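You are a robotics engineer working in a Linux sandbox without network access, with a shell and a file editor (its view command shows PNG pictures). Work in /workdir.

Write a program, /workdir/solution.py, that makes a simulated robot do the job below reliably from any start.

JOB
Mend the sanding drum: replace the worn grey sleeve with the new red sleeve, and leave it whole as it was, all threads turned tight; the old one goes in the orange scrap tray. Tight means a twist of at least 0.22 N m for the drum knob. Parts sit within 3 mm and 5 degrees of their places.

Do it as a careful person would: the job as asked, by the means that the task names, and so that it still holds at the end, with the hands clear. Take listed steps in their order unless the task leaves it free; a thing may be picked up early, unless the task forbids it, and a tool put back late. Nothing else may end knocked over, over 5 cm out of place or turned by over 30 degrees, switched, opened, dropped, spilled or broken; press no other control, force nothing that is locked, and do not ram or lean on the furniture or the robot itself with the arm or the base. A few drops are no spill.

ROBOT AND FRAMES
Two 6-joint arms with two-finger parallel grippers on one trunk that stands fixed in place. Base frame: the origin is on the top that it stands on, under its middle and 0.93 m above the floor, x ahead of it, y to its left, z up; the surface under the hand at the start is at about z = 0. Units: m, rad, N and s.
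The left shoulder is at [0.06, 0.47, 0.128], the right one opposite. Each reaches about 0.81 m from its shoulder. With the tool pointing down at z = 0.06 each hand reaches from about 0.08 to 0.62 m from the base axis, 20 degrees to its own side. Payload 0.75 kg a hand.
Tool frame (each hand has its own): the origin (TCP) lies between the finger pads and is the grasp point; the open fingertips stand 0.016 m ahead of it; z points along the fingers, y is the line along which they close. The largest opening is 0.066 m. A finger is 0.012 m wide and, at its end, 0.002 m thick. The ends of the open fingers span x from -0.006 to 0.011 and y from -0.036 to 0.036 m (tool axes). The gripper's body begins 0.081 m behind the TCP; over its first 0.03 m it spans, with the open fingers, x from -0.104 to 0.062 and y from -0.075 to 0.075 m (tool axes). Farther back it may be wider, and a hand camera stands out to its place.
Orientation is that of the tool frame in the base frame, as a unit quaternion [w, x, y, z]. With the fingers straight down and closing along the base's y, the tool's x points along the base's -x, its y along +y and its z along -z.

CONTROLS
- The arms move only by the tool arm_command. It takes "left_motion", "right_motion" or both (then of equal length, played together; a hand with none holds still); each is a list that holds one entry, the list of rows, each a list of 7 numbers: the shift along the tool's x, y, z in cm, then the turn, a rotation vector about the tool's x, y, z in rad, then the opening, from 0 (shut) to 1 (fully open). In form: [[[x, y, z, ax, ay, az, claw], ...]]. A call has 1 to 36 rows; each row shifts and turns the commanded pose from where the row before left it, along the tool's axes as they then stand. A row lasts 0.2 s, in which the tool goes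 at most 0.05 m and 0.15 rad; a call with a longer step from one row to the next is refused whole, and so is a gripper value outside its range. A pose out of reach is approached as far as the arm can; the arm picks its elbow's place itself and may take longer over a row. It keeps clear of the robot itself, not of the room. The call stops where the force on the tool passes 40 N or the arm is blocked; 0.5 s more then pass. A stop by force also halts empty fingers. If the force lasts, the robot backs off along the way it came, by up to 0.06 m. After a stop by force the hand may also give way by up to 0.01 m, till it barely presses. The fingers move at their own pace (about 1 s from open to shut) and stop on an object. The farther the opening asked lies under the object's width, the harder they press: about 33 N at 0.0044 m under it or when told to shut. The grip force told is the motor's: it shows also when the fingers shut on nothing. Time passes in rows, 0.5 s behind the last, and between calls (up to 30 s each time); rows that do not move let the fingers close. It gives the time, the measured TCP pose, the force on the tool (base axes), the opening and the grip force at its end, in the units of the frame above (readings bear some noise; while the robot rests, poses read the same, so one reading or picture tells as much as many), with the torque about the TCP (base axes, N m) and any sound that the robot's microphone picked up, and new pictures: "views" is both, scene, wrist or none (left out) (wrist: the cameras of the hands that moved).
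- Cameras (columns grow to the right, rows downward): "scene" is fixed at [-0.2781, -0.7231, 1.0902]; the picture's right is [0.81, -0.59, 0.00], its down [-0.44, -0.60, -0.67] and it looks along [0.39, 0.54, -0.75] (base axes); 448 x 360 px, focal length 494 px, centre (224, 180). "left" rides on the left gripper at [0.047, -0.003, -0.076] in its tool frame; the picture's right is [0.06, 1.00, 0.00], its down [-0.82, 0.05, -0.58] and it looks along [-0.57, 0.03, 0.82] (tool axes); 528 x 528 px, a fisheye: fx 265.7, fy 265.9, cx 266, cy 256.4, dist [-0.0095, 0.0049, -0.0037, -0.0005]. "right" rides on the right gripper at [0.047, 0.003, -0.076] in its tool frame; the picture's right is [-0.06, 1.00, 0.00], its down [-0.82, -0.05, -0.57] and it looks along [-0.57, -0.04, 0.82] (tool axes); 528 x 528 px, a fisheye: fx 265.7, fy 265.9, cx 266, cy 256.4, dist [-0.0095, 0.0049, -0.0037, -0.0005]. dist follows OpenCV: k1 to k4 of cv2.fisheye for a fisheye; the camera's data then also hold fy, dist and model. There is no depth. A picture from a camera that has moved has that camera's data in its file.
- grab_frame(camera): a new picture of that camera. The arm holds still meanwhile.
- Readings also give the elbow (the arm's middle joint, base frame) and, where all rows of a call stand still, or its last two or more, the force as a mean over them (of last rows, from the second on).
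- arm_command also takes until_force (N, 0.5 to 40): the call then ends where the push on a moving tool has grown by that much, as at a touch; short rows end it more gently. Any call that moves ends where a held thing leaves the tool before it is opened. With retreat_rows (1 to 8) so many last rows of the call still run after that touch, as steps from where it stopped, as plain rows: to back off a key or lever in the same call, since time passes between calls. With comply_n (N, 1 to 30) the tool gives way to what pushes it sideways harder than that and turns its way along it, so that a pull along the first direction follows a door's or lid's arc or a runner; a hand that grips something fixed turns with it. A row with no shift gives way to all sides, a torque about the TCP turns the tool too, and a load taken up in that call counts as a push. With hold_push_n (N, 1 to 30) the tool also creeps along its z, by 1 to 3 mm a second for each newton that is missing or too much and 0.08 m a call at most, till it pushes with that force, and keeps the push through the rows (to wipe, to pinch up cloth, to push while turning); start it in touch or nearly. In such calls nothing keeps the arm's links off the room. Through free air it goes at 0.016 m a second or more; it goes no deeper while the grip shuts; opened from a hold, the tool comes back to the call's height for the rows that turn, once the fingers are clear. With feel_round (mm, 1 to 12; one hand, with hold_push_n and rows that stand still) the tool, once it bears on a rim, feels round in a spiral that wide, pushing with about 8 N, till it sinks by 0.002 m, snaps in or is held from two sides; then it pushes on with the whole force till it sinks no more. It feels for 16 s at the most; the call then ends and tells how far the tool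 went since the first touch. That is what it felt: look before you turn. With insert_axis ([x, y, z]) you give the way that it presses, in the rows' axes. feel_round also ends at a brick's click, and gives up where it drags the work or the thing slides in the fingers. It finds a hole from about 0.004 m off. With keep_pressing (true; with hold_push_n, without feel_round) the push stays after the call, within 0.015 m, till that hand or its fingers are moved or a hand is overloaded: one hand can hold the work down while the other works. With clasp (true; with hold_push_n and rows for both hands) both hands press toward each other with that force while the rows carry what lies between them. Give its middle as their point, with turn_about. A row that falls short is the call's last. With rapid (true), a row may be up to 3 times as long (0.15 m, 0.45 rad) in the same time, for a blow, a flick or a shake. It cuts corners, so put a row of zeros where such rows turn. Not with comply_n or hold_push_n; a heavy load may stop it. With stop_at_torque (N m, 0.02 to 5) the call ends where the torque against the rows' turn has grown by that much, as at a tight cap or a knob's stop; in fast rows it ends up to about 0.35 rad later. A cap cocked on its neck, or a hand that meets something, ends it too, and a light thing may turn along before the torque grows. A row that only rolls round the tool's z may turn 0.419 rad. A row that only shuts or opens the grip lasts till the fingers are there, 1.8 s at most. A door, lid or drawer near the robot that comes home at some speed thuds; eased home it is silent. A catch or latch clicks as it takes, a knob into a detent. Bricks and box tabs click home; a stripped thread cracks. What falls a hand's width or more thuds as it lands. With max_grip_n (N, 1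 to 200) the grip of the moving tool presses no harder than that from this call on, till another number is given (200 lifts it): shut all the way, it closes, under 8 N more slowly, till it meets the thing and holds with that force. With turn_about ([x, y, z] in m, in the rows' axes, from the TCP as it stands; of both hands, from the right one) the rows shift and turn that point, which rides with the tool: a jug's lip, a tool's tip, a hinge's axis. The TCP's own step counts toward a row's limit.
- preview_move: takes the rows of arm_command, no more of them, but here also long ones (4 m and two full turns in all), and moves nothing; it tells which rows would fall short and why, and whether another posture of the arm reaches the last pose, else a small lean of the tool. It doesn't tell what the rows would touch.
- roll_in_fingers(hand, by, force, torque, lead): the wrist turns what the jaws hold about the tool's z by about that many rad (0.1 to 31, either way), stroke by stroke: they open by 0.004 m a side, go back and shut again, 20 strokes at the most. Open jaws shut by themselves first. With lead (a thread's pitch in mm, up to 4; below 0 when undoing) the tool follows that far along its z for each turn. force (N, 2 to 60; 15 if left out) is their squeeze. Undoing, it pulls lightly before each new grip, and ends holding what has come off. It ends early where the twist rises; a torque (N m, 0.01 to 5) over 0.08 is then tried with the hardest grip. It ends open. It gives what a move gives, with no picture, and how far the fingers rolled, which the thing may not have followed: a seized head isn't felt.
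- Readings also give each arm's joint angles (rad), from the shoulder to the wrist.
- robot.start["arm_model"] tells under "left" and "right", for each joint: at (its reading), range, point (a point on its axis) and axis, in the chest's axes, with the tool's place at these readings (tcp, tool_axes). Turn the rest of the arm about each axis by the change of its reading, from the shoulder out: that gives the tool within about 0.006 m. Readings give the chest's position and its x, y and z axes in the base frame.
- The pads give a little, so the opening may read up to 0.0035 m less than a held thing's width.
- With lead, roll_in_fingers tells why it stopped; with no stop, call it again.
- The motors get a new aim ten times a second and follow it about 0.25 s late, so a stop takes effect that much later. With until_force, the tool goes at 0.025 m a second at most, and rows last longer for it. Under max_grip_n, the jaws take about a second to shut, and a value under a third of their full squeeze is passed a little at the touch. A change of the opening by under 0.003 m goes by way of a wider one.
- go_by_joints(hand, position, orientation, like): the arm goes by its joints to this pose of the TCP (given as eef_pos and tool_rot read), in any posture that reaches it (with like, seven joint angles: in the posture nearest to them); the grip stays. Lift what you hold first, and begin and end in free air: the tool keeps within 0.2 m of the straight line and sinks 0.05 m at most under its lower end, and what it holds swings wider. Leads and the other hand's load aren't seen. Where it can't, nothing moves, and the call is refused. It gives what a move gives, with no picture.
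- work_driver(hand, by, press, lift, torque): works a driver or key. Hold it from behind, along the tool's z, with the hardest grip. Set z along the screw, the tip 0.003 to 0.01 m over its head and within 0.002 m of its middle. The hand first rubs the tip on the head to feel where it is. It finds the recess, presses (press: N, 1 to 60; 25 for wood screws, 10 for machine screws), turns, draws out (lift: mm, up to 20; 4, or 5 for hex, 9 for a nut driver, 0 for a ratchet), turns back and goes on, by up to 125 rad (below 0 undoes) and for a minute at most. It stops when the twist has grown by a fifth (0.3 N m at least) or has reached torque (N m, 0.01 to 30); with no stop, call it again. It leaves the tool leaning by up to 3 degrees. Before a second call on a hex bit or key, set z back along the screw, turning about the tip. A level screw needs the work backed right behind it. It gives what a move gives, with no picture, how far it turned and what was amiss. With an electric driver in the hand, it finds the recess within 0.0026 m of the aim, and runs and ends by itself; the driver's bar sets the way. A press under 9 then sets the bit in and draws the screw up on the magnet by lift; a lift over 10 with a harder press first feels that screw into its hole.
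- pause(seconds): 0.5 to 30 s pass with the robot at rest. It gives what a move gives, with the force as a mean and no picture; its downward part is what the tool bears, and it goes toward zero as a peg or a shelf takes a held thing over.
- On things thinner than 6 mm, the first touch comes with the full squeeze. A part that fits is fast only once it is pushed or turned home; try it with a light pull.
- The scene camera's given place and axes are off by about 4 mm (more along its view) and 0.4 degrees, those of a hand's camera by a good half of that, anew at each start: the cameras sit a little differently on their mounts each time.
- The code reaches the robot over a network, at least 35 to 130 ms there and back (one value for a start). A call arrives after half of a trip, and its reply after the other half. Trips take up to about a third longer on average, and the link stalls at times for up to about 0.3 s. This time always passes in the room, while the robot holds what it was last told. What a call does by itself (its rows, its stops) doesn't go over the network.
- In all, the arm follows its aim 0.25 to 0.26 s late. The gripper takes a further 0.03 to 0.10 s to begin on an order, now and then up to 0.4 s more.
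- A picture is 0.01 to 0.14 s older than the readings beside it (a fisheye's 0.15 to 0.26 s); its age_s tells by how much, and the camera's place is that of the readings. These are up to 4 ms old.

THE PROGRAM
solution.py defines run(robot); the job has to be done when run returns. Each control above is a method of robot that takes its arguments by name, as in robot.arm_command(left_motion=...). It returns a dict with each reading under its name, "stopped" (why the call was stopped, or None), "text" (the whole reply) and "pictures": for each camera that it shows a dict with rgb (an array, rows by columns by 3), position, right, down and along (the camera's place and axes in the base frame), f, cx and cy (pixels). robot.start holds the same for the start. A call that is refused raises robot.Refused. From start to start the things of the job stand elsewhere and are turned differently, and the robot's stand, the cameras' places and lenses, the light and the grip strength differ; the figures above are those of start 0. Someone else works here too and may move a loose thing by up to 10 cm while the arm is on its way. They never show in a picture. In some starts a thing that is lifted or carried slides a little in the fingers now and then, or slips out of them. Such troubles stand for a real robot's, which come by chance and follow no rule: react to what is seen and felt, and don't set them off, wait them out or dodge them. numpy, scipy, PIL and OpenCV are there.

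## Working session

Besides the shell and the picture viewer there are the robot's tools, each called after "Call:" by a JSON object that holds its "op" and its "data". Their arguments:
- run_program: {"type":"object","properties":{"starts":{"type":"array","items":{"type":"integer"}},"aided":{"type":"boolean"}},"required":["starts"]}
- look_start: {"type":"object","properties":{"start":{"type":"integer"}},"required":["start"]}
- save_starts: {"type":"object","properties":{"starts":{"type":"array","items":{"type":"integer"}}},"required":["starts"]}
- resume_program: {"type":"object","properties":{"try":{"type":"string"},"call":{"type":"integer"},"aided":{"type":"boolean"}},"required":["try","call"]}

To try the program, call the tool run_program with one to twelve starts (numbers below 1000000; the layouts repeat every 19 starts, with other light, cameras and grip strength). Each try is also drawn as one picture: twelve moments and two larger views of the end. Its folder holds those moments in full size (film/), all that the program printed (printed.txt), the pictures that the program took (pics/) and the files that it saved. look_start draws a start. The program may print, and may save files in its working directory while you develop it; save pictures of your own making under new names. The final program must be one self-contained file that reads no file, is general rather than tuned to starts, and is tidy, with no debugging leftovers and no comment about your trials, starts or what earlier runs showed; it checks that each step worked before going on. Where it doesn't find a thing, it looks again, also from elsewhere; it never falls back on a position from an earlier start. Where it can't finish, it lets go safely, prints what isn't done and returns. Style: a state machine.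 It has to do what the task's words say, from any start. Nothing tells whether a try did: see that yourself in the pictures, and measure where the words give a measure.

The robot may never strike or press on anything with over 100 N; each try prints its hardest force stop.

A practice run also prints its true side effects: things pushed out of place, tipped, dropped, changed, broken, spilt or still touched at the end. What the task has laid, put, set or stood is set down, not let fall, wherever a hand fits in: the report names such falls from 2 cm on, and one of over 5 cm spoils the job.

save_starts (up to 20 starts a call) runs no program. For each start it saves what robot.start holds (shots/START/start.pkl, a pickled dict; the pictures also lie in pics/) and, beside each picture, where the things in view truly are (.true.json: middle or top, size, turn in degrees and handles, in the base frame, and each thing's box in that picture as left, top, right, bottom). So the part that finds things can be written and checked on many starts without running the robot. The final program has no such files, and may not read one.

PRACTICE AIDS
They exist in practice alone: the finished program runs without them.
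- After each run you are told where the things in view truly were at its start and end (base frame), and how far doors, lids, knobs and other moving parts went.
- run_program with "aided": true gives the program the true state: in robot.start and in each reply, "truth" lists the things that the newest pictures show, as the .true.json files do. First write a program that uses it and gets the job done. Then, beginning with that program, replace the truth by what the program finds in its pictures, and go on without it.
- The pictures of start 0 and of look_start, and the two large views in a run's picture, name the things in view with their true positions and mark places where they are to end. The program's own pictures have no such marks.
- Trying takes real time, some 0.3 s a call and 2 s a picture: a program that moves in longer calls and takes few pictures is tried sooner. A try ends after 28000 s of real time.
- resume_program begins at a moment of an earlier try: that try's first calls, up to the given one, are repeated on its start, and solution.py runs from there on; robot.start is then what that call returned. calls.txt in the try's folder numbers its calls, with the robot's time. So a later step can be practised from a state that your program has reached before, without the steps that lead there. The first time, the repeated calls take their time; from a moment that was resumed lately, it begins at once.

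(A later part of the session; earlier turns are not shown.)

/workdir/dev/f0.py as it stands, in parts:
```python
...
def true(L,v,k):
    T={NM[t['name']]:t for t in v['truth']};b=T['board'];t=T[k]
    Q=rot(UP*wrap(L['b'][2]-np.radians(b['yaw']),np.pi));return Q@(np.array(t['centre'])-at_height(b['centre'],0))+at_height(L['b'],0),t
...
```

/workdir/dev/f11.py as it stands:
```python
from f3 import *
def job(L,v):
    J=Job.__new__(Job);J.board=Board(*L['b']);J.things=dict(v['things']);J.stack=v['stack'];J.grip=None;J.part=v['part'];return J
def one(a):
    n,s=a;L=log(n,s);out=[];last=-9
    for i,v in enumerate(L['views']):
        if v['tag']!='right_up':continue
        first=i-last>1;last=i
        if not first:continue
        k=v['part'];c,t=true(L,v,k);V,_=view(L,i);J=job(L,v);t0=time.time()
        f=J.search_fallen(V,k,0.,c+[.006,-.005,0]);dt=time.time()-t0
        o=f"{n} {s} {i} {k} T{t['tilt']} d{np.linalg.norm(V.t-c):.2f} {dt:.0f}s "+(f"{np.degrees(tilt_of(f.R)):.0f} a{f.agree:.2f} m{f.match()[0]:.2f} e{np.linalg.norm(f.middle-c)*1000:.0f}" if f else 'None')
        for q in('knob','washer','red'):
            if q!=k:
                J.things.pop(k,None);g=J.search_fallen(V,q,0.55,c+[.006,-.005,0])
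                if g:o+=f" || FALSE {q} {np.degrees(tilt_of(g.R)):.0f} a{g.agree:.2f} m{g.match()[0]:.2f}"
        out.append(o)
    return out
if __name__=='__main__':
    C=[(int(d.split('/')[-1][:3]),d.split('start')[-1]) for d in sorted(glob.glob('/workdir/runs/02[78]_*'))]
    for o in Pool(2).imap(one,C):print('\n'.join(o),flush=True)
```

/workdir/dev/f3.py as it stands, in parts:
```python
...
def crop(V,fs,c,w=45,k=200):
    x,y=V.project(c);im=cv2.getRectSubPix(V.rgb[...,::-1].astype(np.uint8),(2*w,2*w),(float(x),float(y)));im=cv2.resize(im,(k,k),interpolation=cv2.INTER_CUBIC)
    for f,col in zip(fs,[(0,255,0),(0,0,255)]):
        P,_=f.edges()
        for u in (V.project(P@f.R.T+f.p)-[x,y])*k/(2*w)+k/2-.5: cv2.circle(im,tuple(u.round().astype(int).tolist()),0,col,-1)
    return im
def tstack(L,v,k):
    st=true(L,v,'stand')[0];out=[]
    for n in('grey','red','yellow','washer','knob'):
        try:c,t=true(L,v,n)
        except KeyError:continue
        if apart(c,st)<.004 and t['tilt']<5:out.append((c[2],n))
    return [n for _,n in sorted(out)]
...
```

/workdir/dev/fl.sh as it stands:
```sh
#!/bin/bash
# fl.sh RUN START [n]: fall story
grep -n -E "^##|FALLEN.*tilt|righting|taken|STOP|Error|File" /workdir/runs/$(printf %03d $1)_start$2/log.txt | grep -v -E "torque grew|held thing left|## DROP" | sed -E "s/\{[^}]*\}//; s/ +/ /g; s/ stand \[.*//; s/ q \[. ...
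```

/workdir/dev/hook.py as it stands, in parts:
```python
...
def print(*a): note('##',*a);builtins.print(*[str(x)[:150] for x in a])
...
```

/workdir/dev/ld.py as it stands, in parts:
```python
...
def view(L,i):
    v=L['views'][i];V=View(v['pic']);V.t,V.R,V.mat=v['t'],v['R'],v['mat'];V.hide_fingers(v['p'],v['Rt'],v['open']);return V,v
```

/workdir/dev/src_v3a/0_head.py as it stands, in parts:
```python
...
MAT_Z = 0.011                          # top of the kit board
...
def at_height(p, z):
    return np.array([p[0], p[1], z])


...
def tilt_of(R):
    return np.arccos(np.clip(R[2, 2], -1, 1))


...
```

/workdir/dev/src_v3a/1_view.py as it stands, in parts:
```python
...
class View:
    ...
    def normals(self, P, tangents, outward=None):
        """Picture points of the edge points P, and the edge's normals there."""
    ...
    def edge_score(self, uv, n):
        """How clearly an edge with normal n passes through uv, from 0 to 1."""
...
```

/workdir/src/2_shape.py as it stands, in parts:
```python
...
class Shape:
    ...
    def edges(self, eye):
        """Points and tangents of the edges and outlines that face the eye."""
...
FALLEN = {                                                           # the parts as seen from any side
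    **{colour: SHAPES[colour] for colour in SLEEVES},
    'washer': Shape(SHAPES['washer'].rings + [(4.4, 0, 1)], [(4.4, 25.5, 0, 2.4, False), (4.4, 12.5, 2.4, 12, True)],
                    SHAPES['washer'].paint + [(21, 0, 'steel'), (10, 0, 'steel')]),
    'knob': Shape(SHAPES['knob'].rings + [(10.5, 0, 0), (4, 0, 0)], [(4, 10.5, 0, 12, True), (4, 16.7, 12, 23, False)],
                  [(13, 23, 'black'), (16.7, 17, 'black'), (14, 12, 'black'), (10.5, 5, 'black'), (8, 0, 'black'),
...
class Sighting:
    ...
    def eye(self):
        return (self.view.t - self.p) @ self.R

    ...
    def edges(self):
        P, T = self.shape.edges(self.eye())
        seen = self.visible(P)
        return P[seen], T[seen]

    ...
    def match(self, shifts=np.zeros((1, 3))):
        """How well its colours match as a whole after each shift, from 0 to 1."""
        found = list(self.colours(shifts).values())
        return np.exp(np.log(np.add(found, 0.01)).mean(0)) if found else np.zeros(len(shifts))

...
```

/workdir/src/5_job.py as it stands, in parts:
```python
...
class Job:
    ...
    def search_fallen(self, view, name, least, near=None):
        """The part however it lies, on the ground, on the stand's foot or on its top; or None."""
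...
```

Call:
{"op": "run_program", "data": {"starts": [0,1,2,5,16,7], "aided": true}}

```text
start 0: the program ran to its end; ended at 1590 s after 523 calls; force stops 0; side effects: sd worn was dropped, not set down; picture: runs/029_start0/film.png
truly, at the start (base frame, m): sanding drum stand middle [0.276, -0.001, 0.079], turned -52.0 degrees; new red sleeve middle [0.129, 0.009, 0.03], turned 23.0 degrees; yellow sleeve middle [0.276, -0.001, 0.104], turned -52.0 degrees; flange washer middle [0.276, -0.001, 0.129], turned -52.0 degrees; drum knob middle [0.276, -0.001, 0.146], turned -52.0 degrees; worn grey sleeve middle [0.276, -0.001, 0.066], turned -52.0 degrees; scrap top [0.208, -0.199, 0.015], turned -86.0 degrees; orange scrap tray middle [0.208, -0.199, 0.025], turned -86.0 degrees; sanding drum kit board middle [0.243, 0.024, 0.006], turned -86.0 degrees; sanding drum leaflet middle [0.605, -0.107, 0.133], turned -92.0 degrees
truly, at the end (base frame, m): sanding drum stand middle [0.279, 0.005, 0.079], turned -46.0 degrees; new red sleeve middle [0.279, 0.006, 0.066], turned -56.0 degrees; yellow sleeve middle [0.272, 0.105, 0.033], turned 110.0 degrees; flange washer middle [0.272, 0.093, 0.017], turned -35.0 degrees; drum knob middle [0.158, 0.229, 0.023], turned 31.0 degrees; worn grey sleeve middle [0.207, -0.198, 0.034], turned 122.0 degrees; scrap top [0.206, -0.198, 0.015], turned -86.0 degrees; long cardboard box middle [0.29, -0.73, 0.1], turned -178.0 degrees; orange scrap tray middle [0.206, -0.198, 0.025], turned -86.0 degrees; spare bar lamp middle [0.078, 0.717, 0.011], turned -172.0 degrees
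Trouble in deliver: the left arm stopped: the held thing left the tool
Trouble in deliver: the left arm stopped: the held thing left the tool
Trouble in deliver: the left arm stopped: the held thing left the tool
Trouble in deliver: the right arm stopped: the held thing left the tool
Trouble in deliver: the left arm stopped: the held thing left the tool
Trouble in deliver: the left arm stopped: the held thing left the tool
Not all things are in sight.
Not done: put the yellow on the drum; put the washer on the drum; put the knob on the drum; tighten the knob

start 1: the program ran to its end; ended at 5558 s after 1644 calls; force stops 0; side effects: none; picture: runs/029_start1/film.png
truly, at the start (base frame, m): sanding drum stand middle [0.221, -0.091, 0.079], turned -101.0 degrees; new red sleeve middle [0.211, 0.148, 0.03], turned -43.0 degrees; yellow sleeve middle [0.221, -0.091, 0.104], turned -101.0 degrees; flange washer middle [0.221, -0.091, 0.129], turned -101.0 degrees; drum knob middle [0.221, -0.091, 0.146], turned -101.0 degrees; worn grey sleeve middle [0.221, -0.091, 0.066], turned -101.0 degrees; scrap top [0.211, -0.271, 0.015], turned -97.0 degrees; long cardboard box middle [0.34, -0.68, 0.1], turned -178.0 degrees; orange scrap tray middle [0.211, -0.271, 0.025], turned -97.0 degrees
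truly, at the end (base frame, m): sanding drum stand middle [0.221, -0.091, 0.079], turned -101.0 degrees; new red sleeve middle [0.211, 0.148, 0.03], turned -43.0 degrees; yellow sleeve middle [0.221, -0.092, 0.104], turned -101.0 degrees; flange washer middle [0.371, -0.097, 0.017], turned -162.0 degrees; drum knob middle [0.364, 0.162, 0.023], turned -16.0 degrees; worn grey sleeve middle [0.221, -0.092, 0.066], turned -101.0 degrees; scrap top [0.211, -0.271, 0.015], turned -97.0 degrees; long cardboard box middle [0.34, -0.68, 0.1], turned -178.0 degrees; orange scrap tray middle [0.211, -0.271, 0.025], turned -97.0 degrees; spare bar lamp middle [0.128, 0.767, 0.011], turned -172.0 degrees; sanding drum kit board middle [0.289, -0.06, 0.006], turned -97.0 degrees
Trouble in deliver: the right arm stopped: the held thing left the tool
Trouble in right_up: the knob does not lie where it seemed to
Trouble in deliver: the right arm stopped: the held thing left the tool
Not done: put the red on the drum; put the washer on the drum; put the knob on the drum; tighten the knob; put the grey in the tray

start 2: the program ran to its end; ended at 2362 s after 1043 calls; force stops 1, the hardest at 41 N; side effects: sd worn was dropped, not set down; picture: runs/029_start2/film.png
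truly, at the start (base frame, m): sanding drum stand middle [0.374, -0.027, 0.079], turned -107.0 degrees; new red sleeve middle [0.278, 0.154, 0.03], turned -12.0 degrees; yellow sleeve middle [0.374, -0.027, 0.104], turned -107.0 degrees; flange washer middle [0.374, -0.027, 0.129], turned -107.0 degrees; drum knob middle [0.374, -0.027, 0.146], turned -107.0 degrees; worn grey sleeve middle [0.374, -0.027, 0.066], turned -107.0 degrees; scrap top [0.257, -0.238, 0.015], turned -97.0 degrees; orange scrap tray middle [0.257, -0.238, 0.025], turned -97.0 degrees; sanding drum kit board middle [0.333, -0.026, 0.006], turned -97.0 degrees; sanding drum leaflet middle [0.676, 0.099, 0.133], turned -91.0 degrees
truly, at the end (base frame, m): sanding drum stand middle [0.373, -0.032, 0.079], turned -123.0 degrees; new red sleeve middle [0.373, -0.032, 0.066], turned -53.0 degrees; yellow sleeve middle [0.373, -0.032, 0.104], turned -144.0 degrees; flange washer middle [0.373, -0.032, 0.129], turned 137.0 degrees; drum knob middle [0.373, -0.032, 0.146], turned 85.0 degrees; worn grey sleeve middle [0.274, -0.214, 0.034], turned -103.0 degrees; scrap top [0.257, -0.238, 0.015], turned -97.0 degrees; long cardboard box middle [0.39, -0.68, 0.1], turned -178.0 degrees; orange scrap tray middle [0.257, -0.238, 0.025], turned -97.0 degrees
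Trouble in deliver: the right arm stopped: the held thing left the tool
Trouble in deliver: the right arm stopped: the held thing left the tool
Trouble in deliver: the right arm stopped: the held thing left the tool
Trouble in deliver: the right arm stopped: the held thing left the tool
Trouble in right_up: the fingers have missed the grey
Trouble in deliver: the left arm stopped: the held thing left the tool
Trouble in deliver: the right arm stopped: the held thing left the tool
Trouble in deliver: the right arm stopped: the held thing left the tool
Trouble in fetch: the fingers do not get down round the washer
Trouble in deliver: the right arm stopped: the held thing left the tool
Trouble in fetch: the fingers do not get down round the washer
Trouble in fetch: the fingers do not get down round the washer
Trouble in deliver: the right arm stopped: the held thing left the tool
Trouble in right_up: there is no way to take up the knob
Done: the drum has its new sleeve, the knob is tight and the worn sleeve is in the tray.

start 5: the program ran to its end; ended at 1903 s after 768 calls; force stops 0; side effects: none; picture: runs/029_start5/film.png
truly, at the start (base frame, m): sanding drum stand middle [0.38, -0.182, 0.079], turned -129.0 degrees; new red sleeve middle [0.399, 0.028, 0.03], turned -110.0 degrees; yellow sleeve middle [0.38, -0.182, 0.104], turned -129.0 degrees; flange washer middle [0.38, -0.182, 0.129], turned -129.0 degrees; drum knob middle [0.38, -0.182, 0.146], turned -129.0 degrees; worn grey sleeve middle [0.38, -0.182, 0.066], turned -129.0 degrees; scrap top [0.342, -0.36, 0.015], turned -83.0 degrees; orange scrap tray middle [0.342, -0.36, 0.025], turned -83.0 degrees; spare bar lamp middle [0.177, 0.667, 0.011], turned -172.0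 degrees; sanding drum kit board middle [0.367, -0.136, 0.006], turned -83.0 degrees; long cardboard box middle [0.39, -0.78, 0.1], turned -178.0 degrees
truly, at the end (base frame, m): sanding drum stand middle [0.381, -0.182, 0.079], turned -130.0 degrees; new red sleeve middle [0.38, -0.182, 0.066], turned 149.0 degrees; yellow sleeve middle [0.382, -0.182, 0.104], turned -68.0 degrees; flange washer middle [0.381, -0.182, 0.129], turned -134.0 degrees; drum knob middle [0.381, -0.182, 0.146], turned -106.0 degrees; worn grey sleeve middle [0.345, -0.375, 0.034], turned -52.0 degrees; scrap top [0.346, -0.377, 0.015], turned -83.0 degrees; orange scrap tray middle [0.346, -0.377, 0.025], turned -83.0 degrees; spare bar lamp middle [0.177, 0.667, 0.011], turned -172.0 degrees; long cardboard box middle [0.39, -0.78, 0.1], turned -178.0 degrees; sanding drum kit board middle [0.367, -0.136, 0.006], turned -83.0 degrees
Trouble in deliver: the right arm stopped: the held thing left the tool
Trouble in deliver: the right arm stopped: the held thing left the tool
Trouble in deliver: the right arm stopped: the held thing left the tool
Trouble in deliver: the right arm stopped: the held thing left the tool
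Trouble in right_up: the grey does not lie where it seemed to
Trouble in deliver: the left arm stopped: the held thing left the tool
Trouble in deliver: the right arm stopped: the held thing left the tool
Trouble in deliver: the right arm stopped: the held thing left the tool
Trouble in deliver: the right arm stopped: the held thing left the tool
Trouble in deliver: the right arm stopped: the held thing left the tool
Trouble in right_up: the knob does not lie where it seemed to
Done: the drum has its new sleeve, the knob is tight and the worn sleeve is in the tray.

start 16: the program ran to its end; ended at 843 s after 261 calls; force stops 0; side effects: none; picture: runs/029_start16/film.png
truly, at the start (base frame, m): sanding drum stand middle [0.371, 0.067, 0.079], turned -86.0 degrees; new red sleeve middle [0.221, 0.134, 0.03], turned -113.0 degrees; yellow sleeve middle [0.371, 0.067, 0.104], turned -86.0 degrees; flange washer middle [0.371, 0.067, 0.129], turned -86.0 degrees; drum knob middle [0.371, 0.067, 0.146], turned -86.0 degrees; worn grey sleeve middle [0.371, 0.067, 0.066], turned -86.0 degrees; scrap top [0.294, -0.164, 0.015], turned -89.0 degrees; orange scrap tray middle [0.294, -0.164, 0.025], turned -89.0 degrees; sanding drum kit board middle [0.341, 0.057, 0.006], turned -89.0 degrees; sanding drum leaflet middle [0.663, 0.013, 0.133], turned -91.0 degrees
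truly, at the end (base frame, m): sanding drum stand middle [0.371, 0.067, 0.079], turned -86.0 degrees; new red sleeve middle [0.221, 0.134, 0.03], turned -113.0 degrees; yellow sleeve middle [0.371, 0.068, 0.104], turned -86.0 degrees; flange washer middle [0.374, 0.076, 0.148], turned -37.0 degrees; drum knob middle [0.442, -0.197, 0.023], turned 150.0 degrees; worn grey sleeve middle [0.371, 0.068, 0.066], turned -86.0 degrees; scrap top [0.294, -0.164, 0.015], turned -89.0 degrees; long cardboard box middle [0.34, -0.68, 0.1], turned -178.0 degrees; orange scrap tray middle [0.294, -0.164, 0.025], turned -89.0 degrees
Trouble in deliver: the left arm stopped: the held thing left the tool
Trouble in deliver: the left arm stopped: the held thing left the tool
Trouble in fetch: the fingers have missed the washer
Not all things are in sight.
Not done: put the red on the drum; put the washer on the drum; put the knob on the drum; tighten the knob; put the grey in the tray

start 7: the program ran to its end; ended at 1460 s after 674 calls; force stops 0; side effects: none; picture: runs/029_start7/film.png
truly, at the start (base frame, m): sanding drum stand middle [0.273, 0.013, 0.079], turned -82.0 degrees; new red sleeve middle [0.212, 0.158, 0.03], turned -149.0 degrees; yellow sleeve middle [0.273, 0.013, 0.104], turned -82.0 degrees; flange washer middle [0.273, 0.013, 0.129], turned -82.0 degrees; drum knob middle [0.273, 0.013, 0.146], turned -82.0 degrees; worn grey sleeve middle [0.273, 0.013, 0.066], turned -82.0 degrees; scrap top [0.264, -0.173, 0.015], turned -88.0 degrees; orange scrap tray middle [0.264, -0.173, 0.025], turned -88.0 degrees; sanding drum kit board middle [0.305, 0.049, 0.006], turned -88.0 degrees; sanding drum leaflet middle [0.614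, -0.033, 0.133], turned -82.0 degrees
truly, at the end (base frame, m): sanding drum stand middle [0.274, 0.012, 0.079], turned -82.0 degrees; new red sleeve middle [0.273, 0.012, 0.066], turned -128.0 degrees; yellow sleeve middle [0.274, 0.013, 0.104], turned 52.0 degrees; flange washer middle [0.274, 0.012, 0.129], turned -74.0 degrees; drum knob middle [0.274, 0.012, 0.146], turned -82.0 degrees; worn grey sleeve middle [0.265, -0.172, 0.034], turned -77.0 degrees; scrap top [0.264, -0.173, 0.015], turned -88.0 degrees; long cardboard box middle [0.34, -0.68, 0.1], turned -178.0 degrees; orange scrap tray middle [0.264, -0.173, 0.025], turned -88.0 degrees; spare bar lamp middle [0.128, 0.767, 0.011], turned -172.0 degrees
Trouble in deliver: the left arm stopped: the held thing left the tool
Trouble in deliver: the left arm stopped: the held thing left the tool
Trouble in deliver: the left arm stopped: the held thing left the tool
Trouble in deliver: the right arm stopped: the held thing left the tool
Trouble in deliver: the left arm stopped: the held thing left the tool
Trouble in deliver: the left arm stopped: the held thing left the tool
Trouble in deliver: the left arm stopped: the held thing left the tool
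Trouble in deliver: the left arm stopped: the held thing left the tool
Done: the drum has its new sleeve, the knob is tight and the worn sleeve is in the tray.
```

```bash
cd /workdir; dev/fl.sh 29 1 45; echo; dev/fl.sh 29 16 30; echo; dev/fl.sh 29 0 40 | tail -12
```

```text
129:LANDED [0.29, -0.172, 0.023] 180
141: FALLEN far knob 0.93  tilt 179 err [1.1, -0.2, 1.6] T tilt 180 128.0
144: FALLEN CLOSE knob 0.91  tilt 180 err [0.7, -0.3, -0.3] T tilt 180 37.0
146: righting right [352. -37. 57.]
152: taken [3.6, -0.0, 9.7] [-0.59 0. 0.81]
168: FALLEN far knob 0.85  tilt 90 err [0.6, 6.9, -4.4] T tilt 90 90.0
171: FALLEN CLOSE knob 0.77  tilt 93 err [-1.4, 1.2, 0.6] T tilt 90 -89.0
173: righting left [256. -37. 56.]
179: taken [7.4, -0.0, 13.8] [-0.87 0.24 -0.43]
194: FALLEN far knob 0.94  tilt 178 err [-2.5, 0.5, 2.2] T tilt 180 -51.0
197: FALLEN CLOSE knob 0.88  tilt 179 err [-3.0, 0.5, 0.0] T tilt 180 -18.0
199: righting left [ 57. -37. 57.]
205: taken [3.5, -0.0, 9.0] [-0.61 0.01 0.8 ]
228: FALLEN far knob 0.95  tilt 89 err [-0.5, 4.5, -2.7] T tilt 90 -107.0
231: FALLEN CLOSE knob 0.74  tilt 92 err [-2.7, -1.4, 0.3] T tilt 90 74.0
233: righting left [ 74. -37. 54.]
239: taken [3.5, 0.0, 16.1] [-0.83 0.05 -0.55]
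254: FALLEN far knob 0.88  tilt 178 err [-2.1, 0.3, 0.3] T tilt 180 6.0
257: FALLEN CLOSE knob 0.91  tilt 179 err [-2.3, 0.8, 0.0] T tilt 180 8.0
259: righting left [ 68. -37. 57.]
264:Trouble in right_up: the knob does not lie where it seemed to
275: FALLEN far knob 0.86  tilt 179 err [-3.3, -0.5, 3.1] T tilt 180 32.0
278: FALLEN CLOSE knob 0.87  tilt 179 err [-2.3, -0.1, -0.6] T tilt 180 -11.0
280: righting left [ 4. -37. 57.]
286: taken [3.9, -0.0, 9.9] [-0.59 -0. 0.81]
309: FALLEN far knob 0.98  tilt 89 err [-0.3, 5.9, -3.1] T tilt 90 -106.0
312: FALLEN CLOSE knob 0.80  tilt 90 err [0.9, 1.0, -8.9] T tilt 90 -104.0
314: righting left [-104. -37. 53.]
320: taken [7.8, -0.0, 14.2] [-0.8 -0.01 -0.6 ]
336: FALLEN CLOSE knob 1.00  tilt 0 err [-3.3, -0.0, -0.8] T tilt 0 12.0
352:LANDED [0.272, -0.137, 0.026] 136
365: FALLEN far washer 1.00  tilt 134 err [-0.4, -0.9, 6.3] T tilt 136 135.0
368: FALLEN CLOSE washer 0.96  tilt 135 err [-0.5, -2.2, -1.3] T tilt 136 135.0
370: righting right [315. -7. -37.]
376: taken [5.1, -0.0, 15.0] [ 0.59 -0.01 0.81]
395: FALLEN CLOSE washer 0.90  tilt 177 err [-2.8, -1.3, -0.4] T tilt 180 40.0
397: righting right [310. -37. 57.]
403: taken [0.6, 0.0, 16.0] [-0.53 -0.03 0.85]
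432: FALLEN CLOSE washer 0.94  tilt 179 err [-2.1, -0.2, -0.1] T tilt 180 29.0
434: righting left [ 74. -37. 57.]
440: taken [-0.8, -0.0, 14.4] [-0.51 0. 0.86]
458: FALLEN far washer 0.89  tilt 177 err [0.9, -0.5, -0.2] T tilt 180 60.0
461: FALLEN CLOSE washer 0.95  tilt 178 err [0.5, 4.2, -0.7] T tilt 180 85.0
463: righting left [100. -37. 57.]
469: taken [1.1, -0.0, 16.1] [-0.45 0.01 0.89]

126:LANDED [0.457, -0.042, 0.026] 50
138: FALLEN far knob 0.88  tilt 45 err [1.4, -3.0, 0.2] T tilt 50 -25.0
141: FALLEN CLOSE knob 0.87  tilt 48 err [1.3, 5.4, -0.9] T tilt 50 -24.0
143: righting right [ 6. 22. 57.]
149: taken [10.2, 0.0, 15.5] [-0.89 -0.36 -0.29]
167: FALLEN CLOSE knob 0.89  tilt 43 err [0.7, -0.2, -0.2] T tilt 45 -84.0
169: righting right [-84. -15. 28.]
175: taken [3.0, 0.0, 16.5] [-0.47 0.02 -0.88]
193: FALLEN CLOSE knob 0.94  tilt 1 err [3.2, 0.7, -2.1] T tilt 0 30.0
208:LANDED [0.368, 0.076, 0.146] 57
230:Trouble in fetch: the fingers have missed the washer
243: FALLEN far washer 0.86  tilt 101 err [-0.5, -10.6, -2.8] T tilt 80 -94.0
337: FALLEN far washer 0.84  tilt 164 err [-0.9, -7.0, -9.6] T tilt 80 83.0
360: FALLEN far washer 0.75  tilt 52 err [200.6, -73.6, -129.9] T tilt 80 32.0
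386: FALLEN far washer 0.66  tilt 127 err [-0.0, -4.7, -15.2] T tilt 80 -94.0
390:Not all things are in sight.
393:Not done: put the red on the drum; put the washer on the drum; put the knob on the drum; tighten the knob; put the grey in the tray

399: righting right [-87. -37. 53.]
405: taken [-1.1, -0.0, 15.5] [-0.78 0.01 -0.63]
422: FALLEN far grey 0.84  tilt 48 err [123.3, 253.9, 3.2] T tilt 0 -2.0
473:LANDED [0.141, -0.083, 0.037] 90
486: FALLEN far red 0.86  tilt 90 err [0.4, -2.7, -1.9] T tilt 90 -176.0
489: FALLEN CLOSE red 0.93  tilt 90 err [0.9, -0.1, -0.6] T tilt 90 5.0
491: righting right [350. -37. 53.]
497: taken [0.7, 0.0, 11.7] [-0.76 0.25 -0.6 ]
588:LANDED [0.272, 0.105, 0.033] 174
731: FALLEN far washer 0.82  tilt 84 err [-242.4, -104.0, 7.3] T tilt 0 -178.0
768:Not all things are in sight.
771:Not done: put the yellow on the drum; put the washer on the drum; put the knob on the drum; tighten the knob
```

```bash
cd /workdir && sed -n 208,250p runs/029_start16/log.txt | cut -c1-210; cat dev/sheet.py
```

```text
## LANDED [0.368, 0.076, 0.146] 57 stand [0.371, 0.067, 0.079]
## Trouble in deliver: the left arm stopped: the held thing left the tool
== recover washer t=441 real=662
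      jaws 0.042 0.042 p [356.4, 114.2, 213.4]
== survey washer t=444 real=665
  [37] t446 l n 244 p [327.6, 216.8, 300.9] ax [ 1.1 -1.4] yaw 0 off [1.1, -0.9, 2.4] [ 3.8 -1.6 -0.1] o 0.042 F [6.1, -5.9, 4.0] elb 1.265
      SEARCH stand 0.81 {'blue': 0.84} x1.00 [368.6, 67.8, 10.8] tilt 0 err [-1.2, -0.1, -0.7] T[0.371, 0.067, 0.079] -86.0 tilt 0
      on knob None rise None
      stack ['grey', 'yellow', 'washer']
      sight stand 0.67 {'blue': 0.87, 'grey': 0.66, 'yellow': 0.84, 'steel': 0.78} x1.00 [367.8, 68.7, 13.5] tilt 1 err [-0.8, 0.7, 2.0] T[0.371, 0.067, 0.079] -86.0 tilt 0
      sight red 0.64 {'tan': 0.62} x1.00 [220.7, 137.7, 10.5] tilt 0 err [-0.4, -0.5, -0.5] T[0.221, 0.134, 0.03] -113.0 tilt 0
      sight knob 0.76 {'black': 0.53, 'brass': 0.18} x1.00 [437.0, -198.2, 11.2] tilt 0 err [1.9, -0.8, -0.3] T[0.442, -0.197, 0.023] 150.0 tilt 0
== plan washer t=446 real=673
      leg washer left c1.8 lean 0.0 [0. 0.] [0.32   0.1988 0.011 ]
== fetch washer t=446 real=674
      jaws 0.042 0.042 p [326.9, 217.3, 301.0]
  [38] t453 l n 122 p [368.1, 64.4, 211.5] ax [-0.3  0.9] yaw 0 off [2.7, -4.1, 0.8] [ 3.8 -1.3 -0.2] o 0.042 F [-6.0, 8.0, -4.9] elb 0.703
      sight stand 0.71 {'blue': 0.82, 'steel': 0.49} x1.00 [370.7, 68.8, 11.5] tilt 0 err [0.6, 0.9, 0.0] T[0.371, 0.067, 0.079] -86.0 tilt 0
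  [39] t455 l n 56 p [373.8, 65.9, 156.2] ax [-0.2  0.3] yaw 0 off [3.6, -4.2, 0.4] [ 3.9 -1.1 -0.7] o 0.042 F [8.6, -9.8, 3.7] elb 0.967
      sight stand 0.74 {'blue': 0.87, 'yellow': 0.7, 'steel': 0.4} x0.96 [370.3, 67.7, 10.6] tilt 0 err [0.6, -0.4, -0.9] T[0.371, 0.067, 0.079] -86.0 tilt 0
   TRUTH washer [0.371, 0.075, 0.146] 58 -> [0.374, 0.077, 0.151] 89
      jaws 0 0.0178 p [374.8, 71.9, 145.2]
## Trouble in fetch: the fingers have missed the washer
== recover washer t=465 real=697
   TRUTH washer [0.374, 0.077, 0.151] 89 -> [0.374, 0.076, 0.148] 80
      jaws 0.042 0.0415 p [372.4, 70.1, 145.0]
== survey washer t=470 real=702
  [40] t472 l n 235 p [328.8, 212.7, 291.5] ax [ 0.4 -0.6] yaw 1 off [1.1, -0.7, 2.2] [ 3.9 -1.8 -0.3] o 0.0415 F [6.6, -6.1, 4.3] elb 1.274
      SEARCH stand 0.82 {'blue': 0.85} x1.00 [368.2, 67.9, 11.9] tilt 0 err [-1.7, 0.0, 0.4] T[0.371, 0.067, 0.079] -86.0 tilt 0
      on knob None rise None
      stack ['grey', 'yellow']
      sight stand 0.67 {'blue': 0.86, 'grey': 0.68, 'yellow': 0.84} x1.00 [368.5, 68.3, 11.7] tilt 1 err [-0.6, 0.3, 0.2] T[0.371, 0.067, 0.079] -86.0 tilt 0
      sight red 0.61 {'tan': 0.61} x1.00 [220.7, 137.7, 10.4] tilt 0 err [-0.5, -0.5, -0.6] T[0.221, 0.134, 0.03] -113.0 tilt 0
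      sight knob 0.75 {'black': 0.51, 'brass': 0.16} x1.00 [437.3, -200.1, 11.2] tilt 0 err [2.2, -2.7, -0.3] T[0.442, -0.197, 0.023] 150.0 tilt 0
      SEARCH washer None
      FALLEN far washer 0.86 {'steel': 0.52} x0.97 [372.8, 72.3, 146.4] tilt 101 err [-0.5, -10.6, -2.8] T[0.374, 0.076, 0.148] -37.0 tilt 80 -94.0
      jaws 0.066 0.0657 p [327.5, 214.2, 291.9]
  [41] t487 l n 165 p [369.8, 65.4, 211.0] ax [ 7.  -4.6] yaw -30 off [0.7, -2.1, 2.0] [ 3.4 -1.6 -0.7] o 0.0657 F [-7.3, 9.0, -4.3] elb 0.967
      FALLEN CLOSE washer None None
  [42] t498 r n 245 p [331.0, -85.0, 283.1] ax [ 1.7 -0.6] yaw -1 off [2.8, 2.1, -0.8] [-2.4  1.3  0. ] o 0.0653 F [-8.2, -10.9, -9.0] elb 0.745
      SEARCH stand 0.88 {'blue': 0.69} x1.00 [370.7, 69.4, 10.4] tilt 0 err [1.0, 1.0, -1.1] T[0.371, 0.067, 0.079] -86.0 tilt 0
      on knob None rise None
      stack ['grey', 'yellow']
import sys,glob,cv2,numpy as np
# usage: sheet.py DIR first last [x0,y0,x1,y1] [scale] [cols]
d=sys.argv[1];a,b=int(sys.argv[2]),int(sys.argv[3])
box=eval(sys.argv[4]) if len(sys.argv)>4 else (0,0,528,440)
sc=float(sys.argv[5]) if len(sys.argv)>5 else .6
cols=int(sys.argv[6]) if len(sys.argv)>6 else 5
ims=[]
for f in sorted(glob.glob(f'/workdir/runs/{d}/pics/*.png')):
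    n=f.split('/')[-1]
    if 'scene' in n or not a<=int(n.split('_')[0])<=b:continue
    im=cv2.imread(f)[box[1]:box[3],box[0]:box[2]];im=cv2.resize(im,None,fx=sc,fy=sc,interpolation=cv2.INTER_CUBIC if sc>1 else cv2.INTER_AREA)
    cv2.putText(im,n[:-4],(3,14),0,.5,(0,255,255),1);ims.append(im)
while len(ims)%cols:ims.append(ims[0]*0)
cv2.imwrite('/workdir/dev/z.png',np.vstack([np.hstack(ims[i:i+cols]) for i in range(0,len(ims),cols)]))
```

```bash
cd /workdir/dev && cat > g1.py <<'E'
from f3 import *
L=log(29,16);ims=[]
for i in(37,38,39,40,41):
    V,v=view(L,i);c,t=true(L,v,'washer');ims.append(crop(V,[],c,w=90 if i in(38,39,41) else 50,k=260))
cv2.imwrite('z.png',np.hstack(ims))
E
python g1.py
```

```text
(no output)
```

View /workdir/dev/z.png

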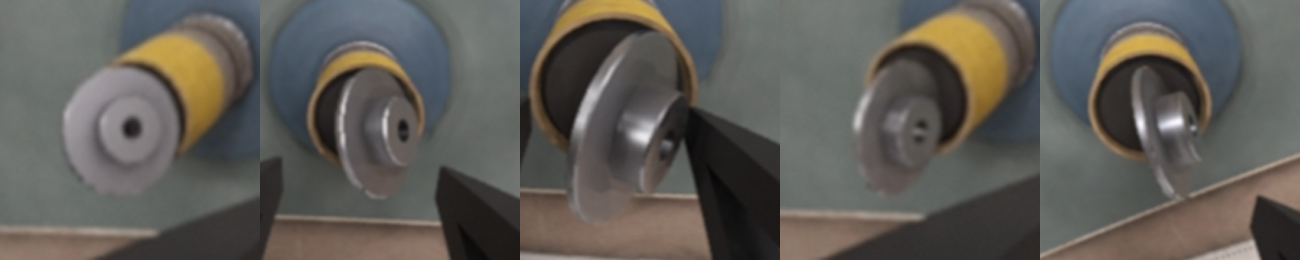

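```bash
cd /workdir && dev/fl.sh 29 2 60 130; echo; dev/fl.sh 29 5 40 130
```

```text
126:LANDED [0.34, -0.188, 0.023] 0
141: FALLEN CLOSE knob 0.97  tilt 1 err [0.7, 0.2, -1.9] T tilt 0 11.0
158:LANDED [0.378, -0.121, 0.017] 0
174: FALLEN CLOSE washer 0.91  tilt 0 err [-1.1, 0.6, -2.0] T tilt 0 -105.0
191:LANDED [0.388, -0.031, 0.13] 35
243: FALLEN far yellow 0.99  tilt 91 err [87.0, -29.9, -107.3] T tilt 35 69.0
269: FALLEN far yellow 0.89  tilt 88 err [19.9, -21.4, -81.0] T tilt 34 -114.0
281: FALLEN far yellow 0.81  tilt 32 err [-0.2, 0.7, 0.0] T tilt 33 -20.0
284: FALLEN CLOSE yellow 0.64  tilt 90 err [-5.0, 1.6, -6.3] T tilt 33 100.0
286: righting right [280. -37. 52.]
293: taken [-2.7, 0.0, 10.2] [0.74 0.05 0.67]
328: FALLEN far yellow 0.98  tilt 90 err [1.2, 3.0, -2.7] T tilt 90 13.0
338: FALLEN far yellow 0.86  tilt 93 err [0.1, -0.6, 3.7] T tilt 90 -167.0
341: FALLEN CLOSE yellow 0.95  tilt 90 err [0.3, -0.9, 1.4] T tilt 90 13.0
343: righting left [193. -37. 52.]
349: taken [-0.8, -0.0, 16.2] [ 0.79 -0. 0.62]
385:LANDED [0.274, -0.214, 0.034] 0
399: FALLEN far grey 0.81  tilt 61 err [258.1, 404.5, 6.5] T tilt 0 4.0
402: FALLEN CLOSE grey 0.85  tilt 58 err [266.6, 385.4, 4.7] T tilt 0 -2.0
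404: righting left [-2. 22. 57.]
410:Trouble in right_up: the fingers have missed the grey
427: FALLEN CLOSE grey 0.91  tilt 0 err [0.4, 0.2, 0.1] T tilt 0 65.0
444:LANDED [0.241, 0.038, 0.03] 0
502:LANDED [0.243, 0.047, 0.03] 0
612:LANDED [0.245, -0.024, 0.037] 90
643: FALLEN far yellow 0.91  tilt 89 err [0.7, 1.5, -1.8] T tilt 90 -3.0
653: FALLEN far yellow 0.98  tilt 93 err [-0.8, 1.3, 6.9] T tilt 90 178.0
656: FALLEN CLOSE yellow 0.71  tilt 85 err [1.8, -1.8, -0.6] T tilt 90 -1.0
658: righting right [179. -37. 57.]
664: taken [3.2, 0.0, 10.9] [0.79 0.02 0.61]
700: FALLEN CLOSE yellow 0.86  tilt 0 err [0.1, 0.1, -0.2] T tilt 180 35.0
791:Trouble in fetch: the fingers do not get down round the washer
822:LANDED [0.216, -0.014, 0.017] 0
838: FALLEN CLOSE washer 0.88  tilt 1 err [0.1, -0.3, -0.3] T tilt 0 30.0
848:Trouble in fetch: the fingers do not get down round the washer
942:LANDED [0.345, -0.183, 0.023] 180
957: FALLEN far knob 0.85  tilt 178 err [-0.1, 1.1, 1.5] T tilt 180 -138.0
960: FALLEN CLOSE knob 0.93  tilt 179 err [0.7, 0.6, -0.7] T tilt 180 -165.0
962: righting right [ 0. -37. 57.]
968: taken [2.4, -0.0, 9.9] [-0.6 -0.01 0.8 ]
994: FALLEN far knob 0.81  tilt 86 err [146.5, -191.3, 0.8] T tilt 90 140.0
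997: FALLEN CLOSE knob 0.69  tilt 108 err [162.7, -187.3, 2.7] T tilt 90 -31.0
999: righting right [104. 30. -37.]
1004: STOP stopped in row 1 (right hand): the force on the tool passed its limit at 41 N (the readings are from after the stop); t
1006: taken [16.3, 0.0, 34.3] [ 0.71 -0.7 -0.08]
1028: FALLEN far knob 0.81  tilt 91 err [151.6, -181.6, -0.6] T tilt 90 -26.0
1031: FALLEN CLOSE knob 0.65  tilt 109 err [163.9, -185.7, 1.3] T tilt 90 -30.0
1033:Trouble in right_up: there is no way to take up the knob
1045: FALLEN far knob 0.91  tilt 134 err [3.4, -10.7, 0.7] T tilt 90 -77.0
1048: FALLEN CLOSE knob 0.68  tilt 92 err [0.3, -0.2, -2.2] T tilt 90 13.0
1050: righting left [ 13. -37. 55.]
1056: taken [6.5, 0.0, 14.0] [-0.81 0.03 -0.59]
1071: FALLEN CLOSE knob 0.97  tilt 0 err [0.8, -0.2, -2.2] T tilt 0 -175.0
1269:Done: the drum has its new sleeve, the knob is tight and the worn sleeve is in the tray.

112:LANDED [0.449, -0.27, 0.023] 180
127: FALLEN far knob 0.89  tilt 119 err [0.9, 11.1, 8.8] T tilt 180 -179.0
130: FALLEN CLOSE knob 0.89  tilt 180 err [1.9, -0.7, -1.3] T tilt 180 2.0
132: righting right [287. -37. 57.]
138: taken [4.3, -0.0, 10.3] [-0.6 -0.01 0.8 ]
154: FALLEN far knob 0.81  tilt 55 err [122.9, -102.8, -3.7] T tilt 90 114.0
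171: FALLEN far knob 0.79  tilt 42 err [357.8, -322.3, -15.7] T tilt 90 -48.0
179: FALLEN far knob 0.78  tilt 91 err [127.9, -471.0, -5.0] T tilt 90 -170.0
190: FALLEN far knob 0.78  tilt 99 err [-2.8, 4.1, -2.6] T tilt 90 43.0
193: FALLEN CLOSE knob 0.74  tilt 110 err [-1.2, 6.1, -2.2] T tilt 90 -123.0
195: righting left [-123. -37. 57.]
201: taken [6.3, -0.0, 17.6] [-0.94 0.03 -0.33]
218: FALLEN far knob 0.83  tilt 179 err [-1.8, -0.6, 1.8] T tilt 180 -156.0
221: FALLEN CLOSE knob 0.92  tilt 180 err [-1.2, 0.1, -1.3] T tilt 180 -179.0
223: righting left [-179. -37. 57.]
229: taken [4.8, 0.0, 8.8] [-0.61 -0.01 0.8 ]
244: FALLEN far knob 0.88  tilt 87 err [7.4, 3.6, 4.4] T tilt 90 48.0
247: FALLEN CLOSE knob 0.77  tilt 76 err [-0.4, -0.8, -9.1] T tilt 90 46.0
249: righting left [ 46. -37. 38.]
255: taken [5.4, 0.0, 15.5] [-0.74 -0.01 -0.67]
271: FALLEN far knob 0.85  tilt 172 err [-2.2, -0.0, 6.2] T tilt 0 134.0
274: FALLEN CLOSE knob 0.98  tilt 0 err [-1.1, -0.1, -2.4] T tilt 0 140.0
290:LANDED [0.381, -0.182, 0.129] 0
340:LANDED [0.415, -0.268, 0.03] 0
374:LANDED [0.318, -0.272, 0.037] 90
388: FALLEN far grey 0.92  tilt 90 err [0.8, 0.2, 2.2] T tilt 90 166.0
401: FALLEN far grey 0.95  tilt 91 err [1.4, 1.2, 1.4] T tilt 90 166.0
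404: FALLEN CLOSE grey 0.92  tilt 90 err [1.2, 0.3, 0.3] T tilt 90 -14.0
406: righting right [331. -37. 53.]
414: taken [-8.1, -0.0, 16.0] [-0.77 0.26 -0.59]
435: FALLEN far grey 0.89  tilt 50 err [264.9, -74.7, 2.0] T tilt 180 -1.0
438: FALLEN CLOSE grey 0.79  tilt 58 err [270.0, -76.0, 5.4] T tilt 180 -1.0
440: righting right [-1. 22. 57.]
445:Trouble in right_up: the grey does not lie where it seemed to
460: FALLEN CLOSE grey 0.80  tilt 0 err [0.4, 0.4, -0.1] T tilt 180 125.0
502:LANDED [0.303, -0.035, 0.03] 0
527: FALLEN CLOSE red 0.85  tilt 0 err [0.1, 0.2, 0.1] T tilt 0 120.0
544:LANDED [0.328, -0.045, 0.03] 180
560: FALLEN CLOSE red 0.87  tilt 0 err [0.2, -0.4, 0.1] T tilt 180 87.0
619:LANDED [0.413, -0.269, 0.03] 0
```

```bash
cd /workdir/dev && for s in 2 5; do grep -n -B3 -E "FALLEN (far|CLOSE).* err \[[0-9]{3}" ../runs/029_start$s/log.txt | grep -E "\] t|FALLEN" | sed -E "s/\{[^}]*\}//" | cut -c1-110; done
```

```text
397-      sight stand 0.75  x1.00 [374.2, -24.3, 10.3] tilt 0 err [0.4, -0.7, -1.2] T[0.374, -0.027, 0.079] -1
399:      FALLEN far grey 0.81  x1.00 [514.3, 192.9, 31.2] tilt 61 err [258.1, 404.5, 6.5] T[0.274, -0.214, 0.
401-  [68] t735 l n 74 p [530.4, 196.9, 112.9] ax [7.9 0.6] yaw -1 off [1.4, -0.8, 2.3] [ 2.1 -1.3 -0.4] o 0.0
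402:      FALLEN CLOSE grey 0.85  x0.93 [523.2, 175.5, 28.8] tilt 58 err [266.6, 385.4, 4.7] T[0.274, -0.214, 
991-      sight stand 0.86  x1.00 [374.1, -22.1, 8.8] tilt 1 err [0.6, 2.3, -2.7] T[0.374, -0.027, 0.079] -107
992-      sight grey 0.88  x0.83 [271.9, -210.7, 14.8] tilt 0 err [-0.8, -0.1, -0.2] T[0.274, -0.214, 0.034] -
994:      FALLEN far knob 0.81  x0.99 [431.1, -75.1, 29.1] tilt 86 err [146.5, -191.3, 0.8] T[0.276, 0.12, 0.0
996-  [190] t1817 r n 59 p [424.5, -66.2, 84.6] ax [-1.3 -1.1] yaw 120 off [-0.5, 0.9, 1.7] [-1.1  1.1  0.6] o
997:      FALLEN CLOSE knob 0.69  x1.00 [429.1, -58.2, 35.3] tilt 108 err [162.7, -187.3, 2.7] T[0.276, 0.12, 
1025-      sight stand 0.85  x1.00 [374.4, -21.8, 9.6] tilt 1 err [-0.3, 1.6, -1.9] T[0.375, -0.026, 0.079] -1
1026-      sight grey 0.86  x0.82 [271.8, -210.2, 15.2] tilt 0 err [-1.0, 0.3, 0.2] T[0.274, -0.214, 0.034] -1
1028:      FALLEN far knob 0.81  x0.97 [417.0, -53.1, 28.5] tilt 91 err [151.6, -181.6, -0.6] T[0.276, 0.12, 0
1030-  [198] t1954 r n 66 p [430.5, -57.1, 90.4] ax [-4.6  6.5] yaw 121 off [-0.8, 1.1, 1.0] [-1.1  1.1  0.8] 
1031:      FALLEN CLOSE knob 0.65  x1.00 [430.2, -56.8, 34.1] tilt 109 err [163.9, -185.7, 1.3] T[0.276, 0.12,
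151-      sight tray 0.93  x1.00 [354.7, -363.9, 14.8] tilt 0 err [1.3, 1.3, 3.8] T[0.342, -0.36, 0.025] -83.0
152-      sight red 0.80  x1.00 [397.3, 26.9, 10.5] tilt 0 err [0.5, 2.3, -0.5] T[0.399, 0.028, 0.03] -110.0 t
154:      FALLEN far knob 0.81  x1.00 [417.7, -4.5, 18.8] tilt 55 err [122.9, -102.8, -3.7] T[0.296, 0.114, 0.
169-      sight red 0.79  x0.77 [395.9, 22.2, 11.0] tilt 0 err [-0.9, -2.4, 0.0] T[0.399, 0.028, 0.03] -110.0 
171:      FALLEN far knob 0.79  x1.00 [643.6, -209.6, 4.8] tilt 42 err [357.8, -322.3, -15.7] T[0.296, 0.114, 
176-      sight stand 0.75  x1.00 [385.1, -184.5, 12.2] tilt 1 err [-1.8, 2.1, 0.7] T[0.381, -0.182, 0.079] -1
177-      sight tray 0.98  x0.92 [355.5, -368.3, 7.2] tilt 0 err [2.0, -3.2, -3.8] T[0.342, -0.36, 0.025] -83.
179:      FALLEN far knob 0.78  x1.00 [430.1, -362.1, 24.2] tilt 91 err [127.9, -471.0, -5.0] T[0.296, 0.114, 
432-      sight washer 0.79  x0.95 [480.0, -306.9, 11.3] tilt 0 err [2.6, -1.1, 0.3] T[0.468, -0.305, 0.017] -
433-      sight knob 0.97  x1.00 [272.4, 60.3, 10.5] tilt 0 err [-2.1, -0.0, -1.0] T[0.278, 0.068, 0.023] 89.0
435:      FALLEN far grey 0.89  x1.00 [523.4, -148.2, 19.8] tilt 50 err [264.9, -74.7, 2.0] T[0.272, -0.066, 0
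437-  [75] t1019 r n 95 p [534.7, -147.0, 96.3] ax [6.3 0.6] yaw 15 off [3.7, -5.0, 3.2] [ 0.7  0.3 -1.3] o 0.
438:      FALLEN CLOSE grey 0.79  x1.00 [527.1, -149.5, 25.3] tilt 58 err [270.0, -76.0, 5.4] T[0.272, -0.066,
```

```bash
cd /workdir/dev && cat > g1.py <<'E'
from f3 import *
ims=[]
for s,i,c in((2,67,(.514,.193,.03)),(2,68,(.523,.175,.03)),(2,190,(.429,-.058,.03)),(5,74,(.523,-.148,.02)),(5,75,(.527,-.149,.025))):
    L=log(29,s);V,v=view(L,i);ims.append(crop(V,[],np.array(c),w=100,k=260))
cv2.imwrite('z.png',np.hstack(ims))
E
python g1.py
```

```text
(no output)
```

View /workdir/dev/z.png

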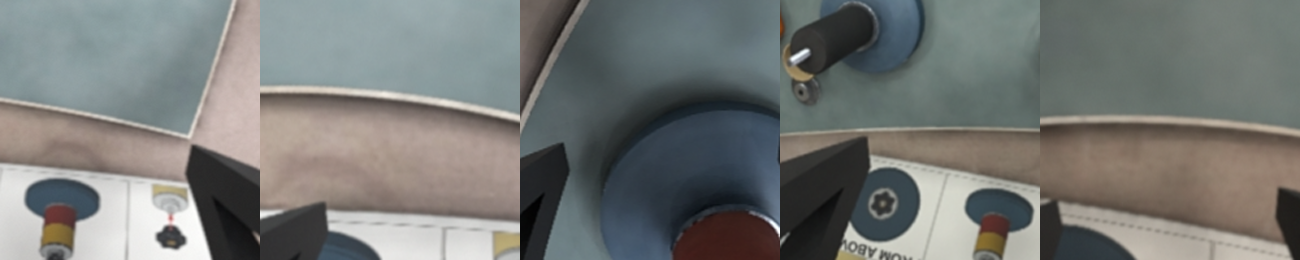

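```bash
cd /workdir/dev && cat > g2.py <<'E'
from f11 import *
import re
def sharp(f):
    P,T=f.edges();uv,n=f.view.normals(P@f.R.T+f.p,T@f.R.T);e=f.view.edge_score(uv,n);return e.mean(),(e>.15).mean()
def cases(n,s):
    out=[];i=None
    for l in open(f'/workdir/runs/{n:03d}_start{s}/log.txt'):
        m=re.match(r'  \[(\d+)\]',l)
        if m:i=int(m[1])
        m=re.match(r' +FALLEN (far|CLOSE) (\w+) [01]\.\d+ .* x[01]\.\d+ (\[[^\]]*\])',l)
        if m:out.append((i,m[1],m[2],np.array(eval(m[3]))/1000))
    return out
def one(a):
    n,s,cs=a;L=log(n,s);out=[]
    for i,kind,k,p in cs:
        V,v=view(L,i);J=job(L,v);J.things.pop(k,None)
        if kind=='far':
            st=at_height(true(L,v,'stand')[0],MAT_Z);J.things['stand']=st,np.eye(3);J.stack=tstack(L,v,k)
        c,t=true(L,v,k);f=J.search_fallen(V,k,0,p)
        if f:out.append((kind,k,s,i,t['tilt'],np.degrees(tilt_of(f.R)),np.linalg.norm(f.middle-c)*1000,f.agree,f.match()[0],*sharp(f)))
    return out
if __name__=='__main__':
    C=[]
    for s in(2,5,0,16,7,1):
        cs=cases(29,s)[:32];C+=[(29,s,cs)]
    R=sum(Pool(2).map(one,C,1),[]);pickle.dump(R,open('g2.pkl','wb'))
    for kind in('CLOSE','far'):
        for k in('knob','washer','grey','red','yellow'):
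            for ok in(1,0):
                r=[x for x in R if x[0]==kind and x[1]==k and (x[6]<16)==ok]
                if r:print(kind,k,'true' if ok else 'FALSE',' '.join(f'{x[9]:.2f}/{x[7]:.2f}' for x in sorted(r,key=lambda x:x[9])))
E
timeout 575 python g2.py
```

```text
CLOSE knob true 0.42/0.73 0.45/0.77 0.47/0.68 0.48/0.74 0.48/0.82 0.50/0.87 0.50/0.69 0.51/0.74 0.56/0.80 0.57/0.68 0.59/0.77 0.59/0.74 0.61/0.74 0.66/0.93 0.66/0.89 0.67/0.91 0.68/0.88 0.68/0.87 0.68/0.94 0.69/0.89 0.69/0.91 0.70/0.92 0.70/0.92 0.73/0.97 0.76/0.96 0.76/0.97 0.77/0.94 0.77/0.98 0.78/0.98 0.78/1.00 0.78/0.99
CLOSE knob FALSE 0.49/0.65 0.59/0.69
CLOSE washer true 0.57/0.82 0.57/0.85 0.62/0.88 0.62/0.82 0.65/0.91 0.69/0.96 0.69/0.95 0.69/0.97 0.70/0.98 0.72/0.95 0.72/0.97 0.72/0.90 0.73/0.99 0.73/0.96 0.73/0.94
CLOSE grey true 0.66/0.80 0.66/0.92 0.70/0.91 0.72/0.99
CLOSE grey FALSE 0.70/0.79 0.76/0.85
CLOSE red true 0.71/0.85 0.72/0.87 0.76/0.95 0.77/0.99
CLOSE red FALSE 0.62/0.69
CLOSE yellow true 0.40/0.64 0.62/0.71 0.71/0.86 0.72/0.86 0.73/0.84 0.77/0.95
far knob true 0.42/0.91 0.46/0.88 0.46/0.85 0.47/0.83 0.47/0.80 0.49/0.83 0.50/0.78 0.51/0.88 0.52/0.85 0.52/0.84 0.55/0.89 0.58/0.98 0.58/0.89 0.58/0.95 0.58/0.83 0.59/0.85 0.59/0.85 0.61/0.97 0.62/0.93 0.63/0.86 0.64/0.93 0.64/0.96 0.66/0.94 0.66/0.88
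far knob FALSE 0.34/0.79 0.51/0.81 0.54/0.84 0.56/0.81 0.56/0.78
far washer true 0.42/0.55 0.53/0.81 0.55/0.86 0.57/0.83 0.57/0.91 0.60/0.93 0.61/0.89 0.61/0.89 0.66/1.00
far washer FALSE 0.52/0.82 0.58/0.75
far grey true 0.60/0.95 0.62/0.92 0.70/0.95
far grey FALSE 0.61/0.81 0.74/0.89 0.74/0.83
far red true 0.64/0.86 0.70/0.89 0.79/0.98
far yellow true 0.61/0.84 0.68/0.98 0.69/0.90 0.72/0.91 0.73/0.86 0.74/0.98
far yellow FALSE 0.71/0.89 0.79/0.99
```

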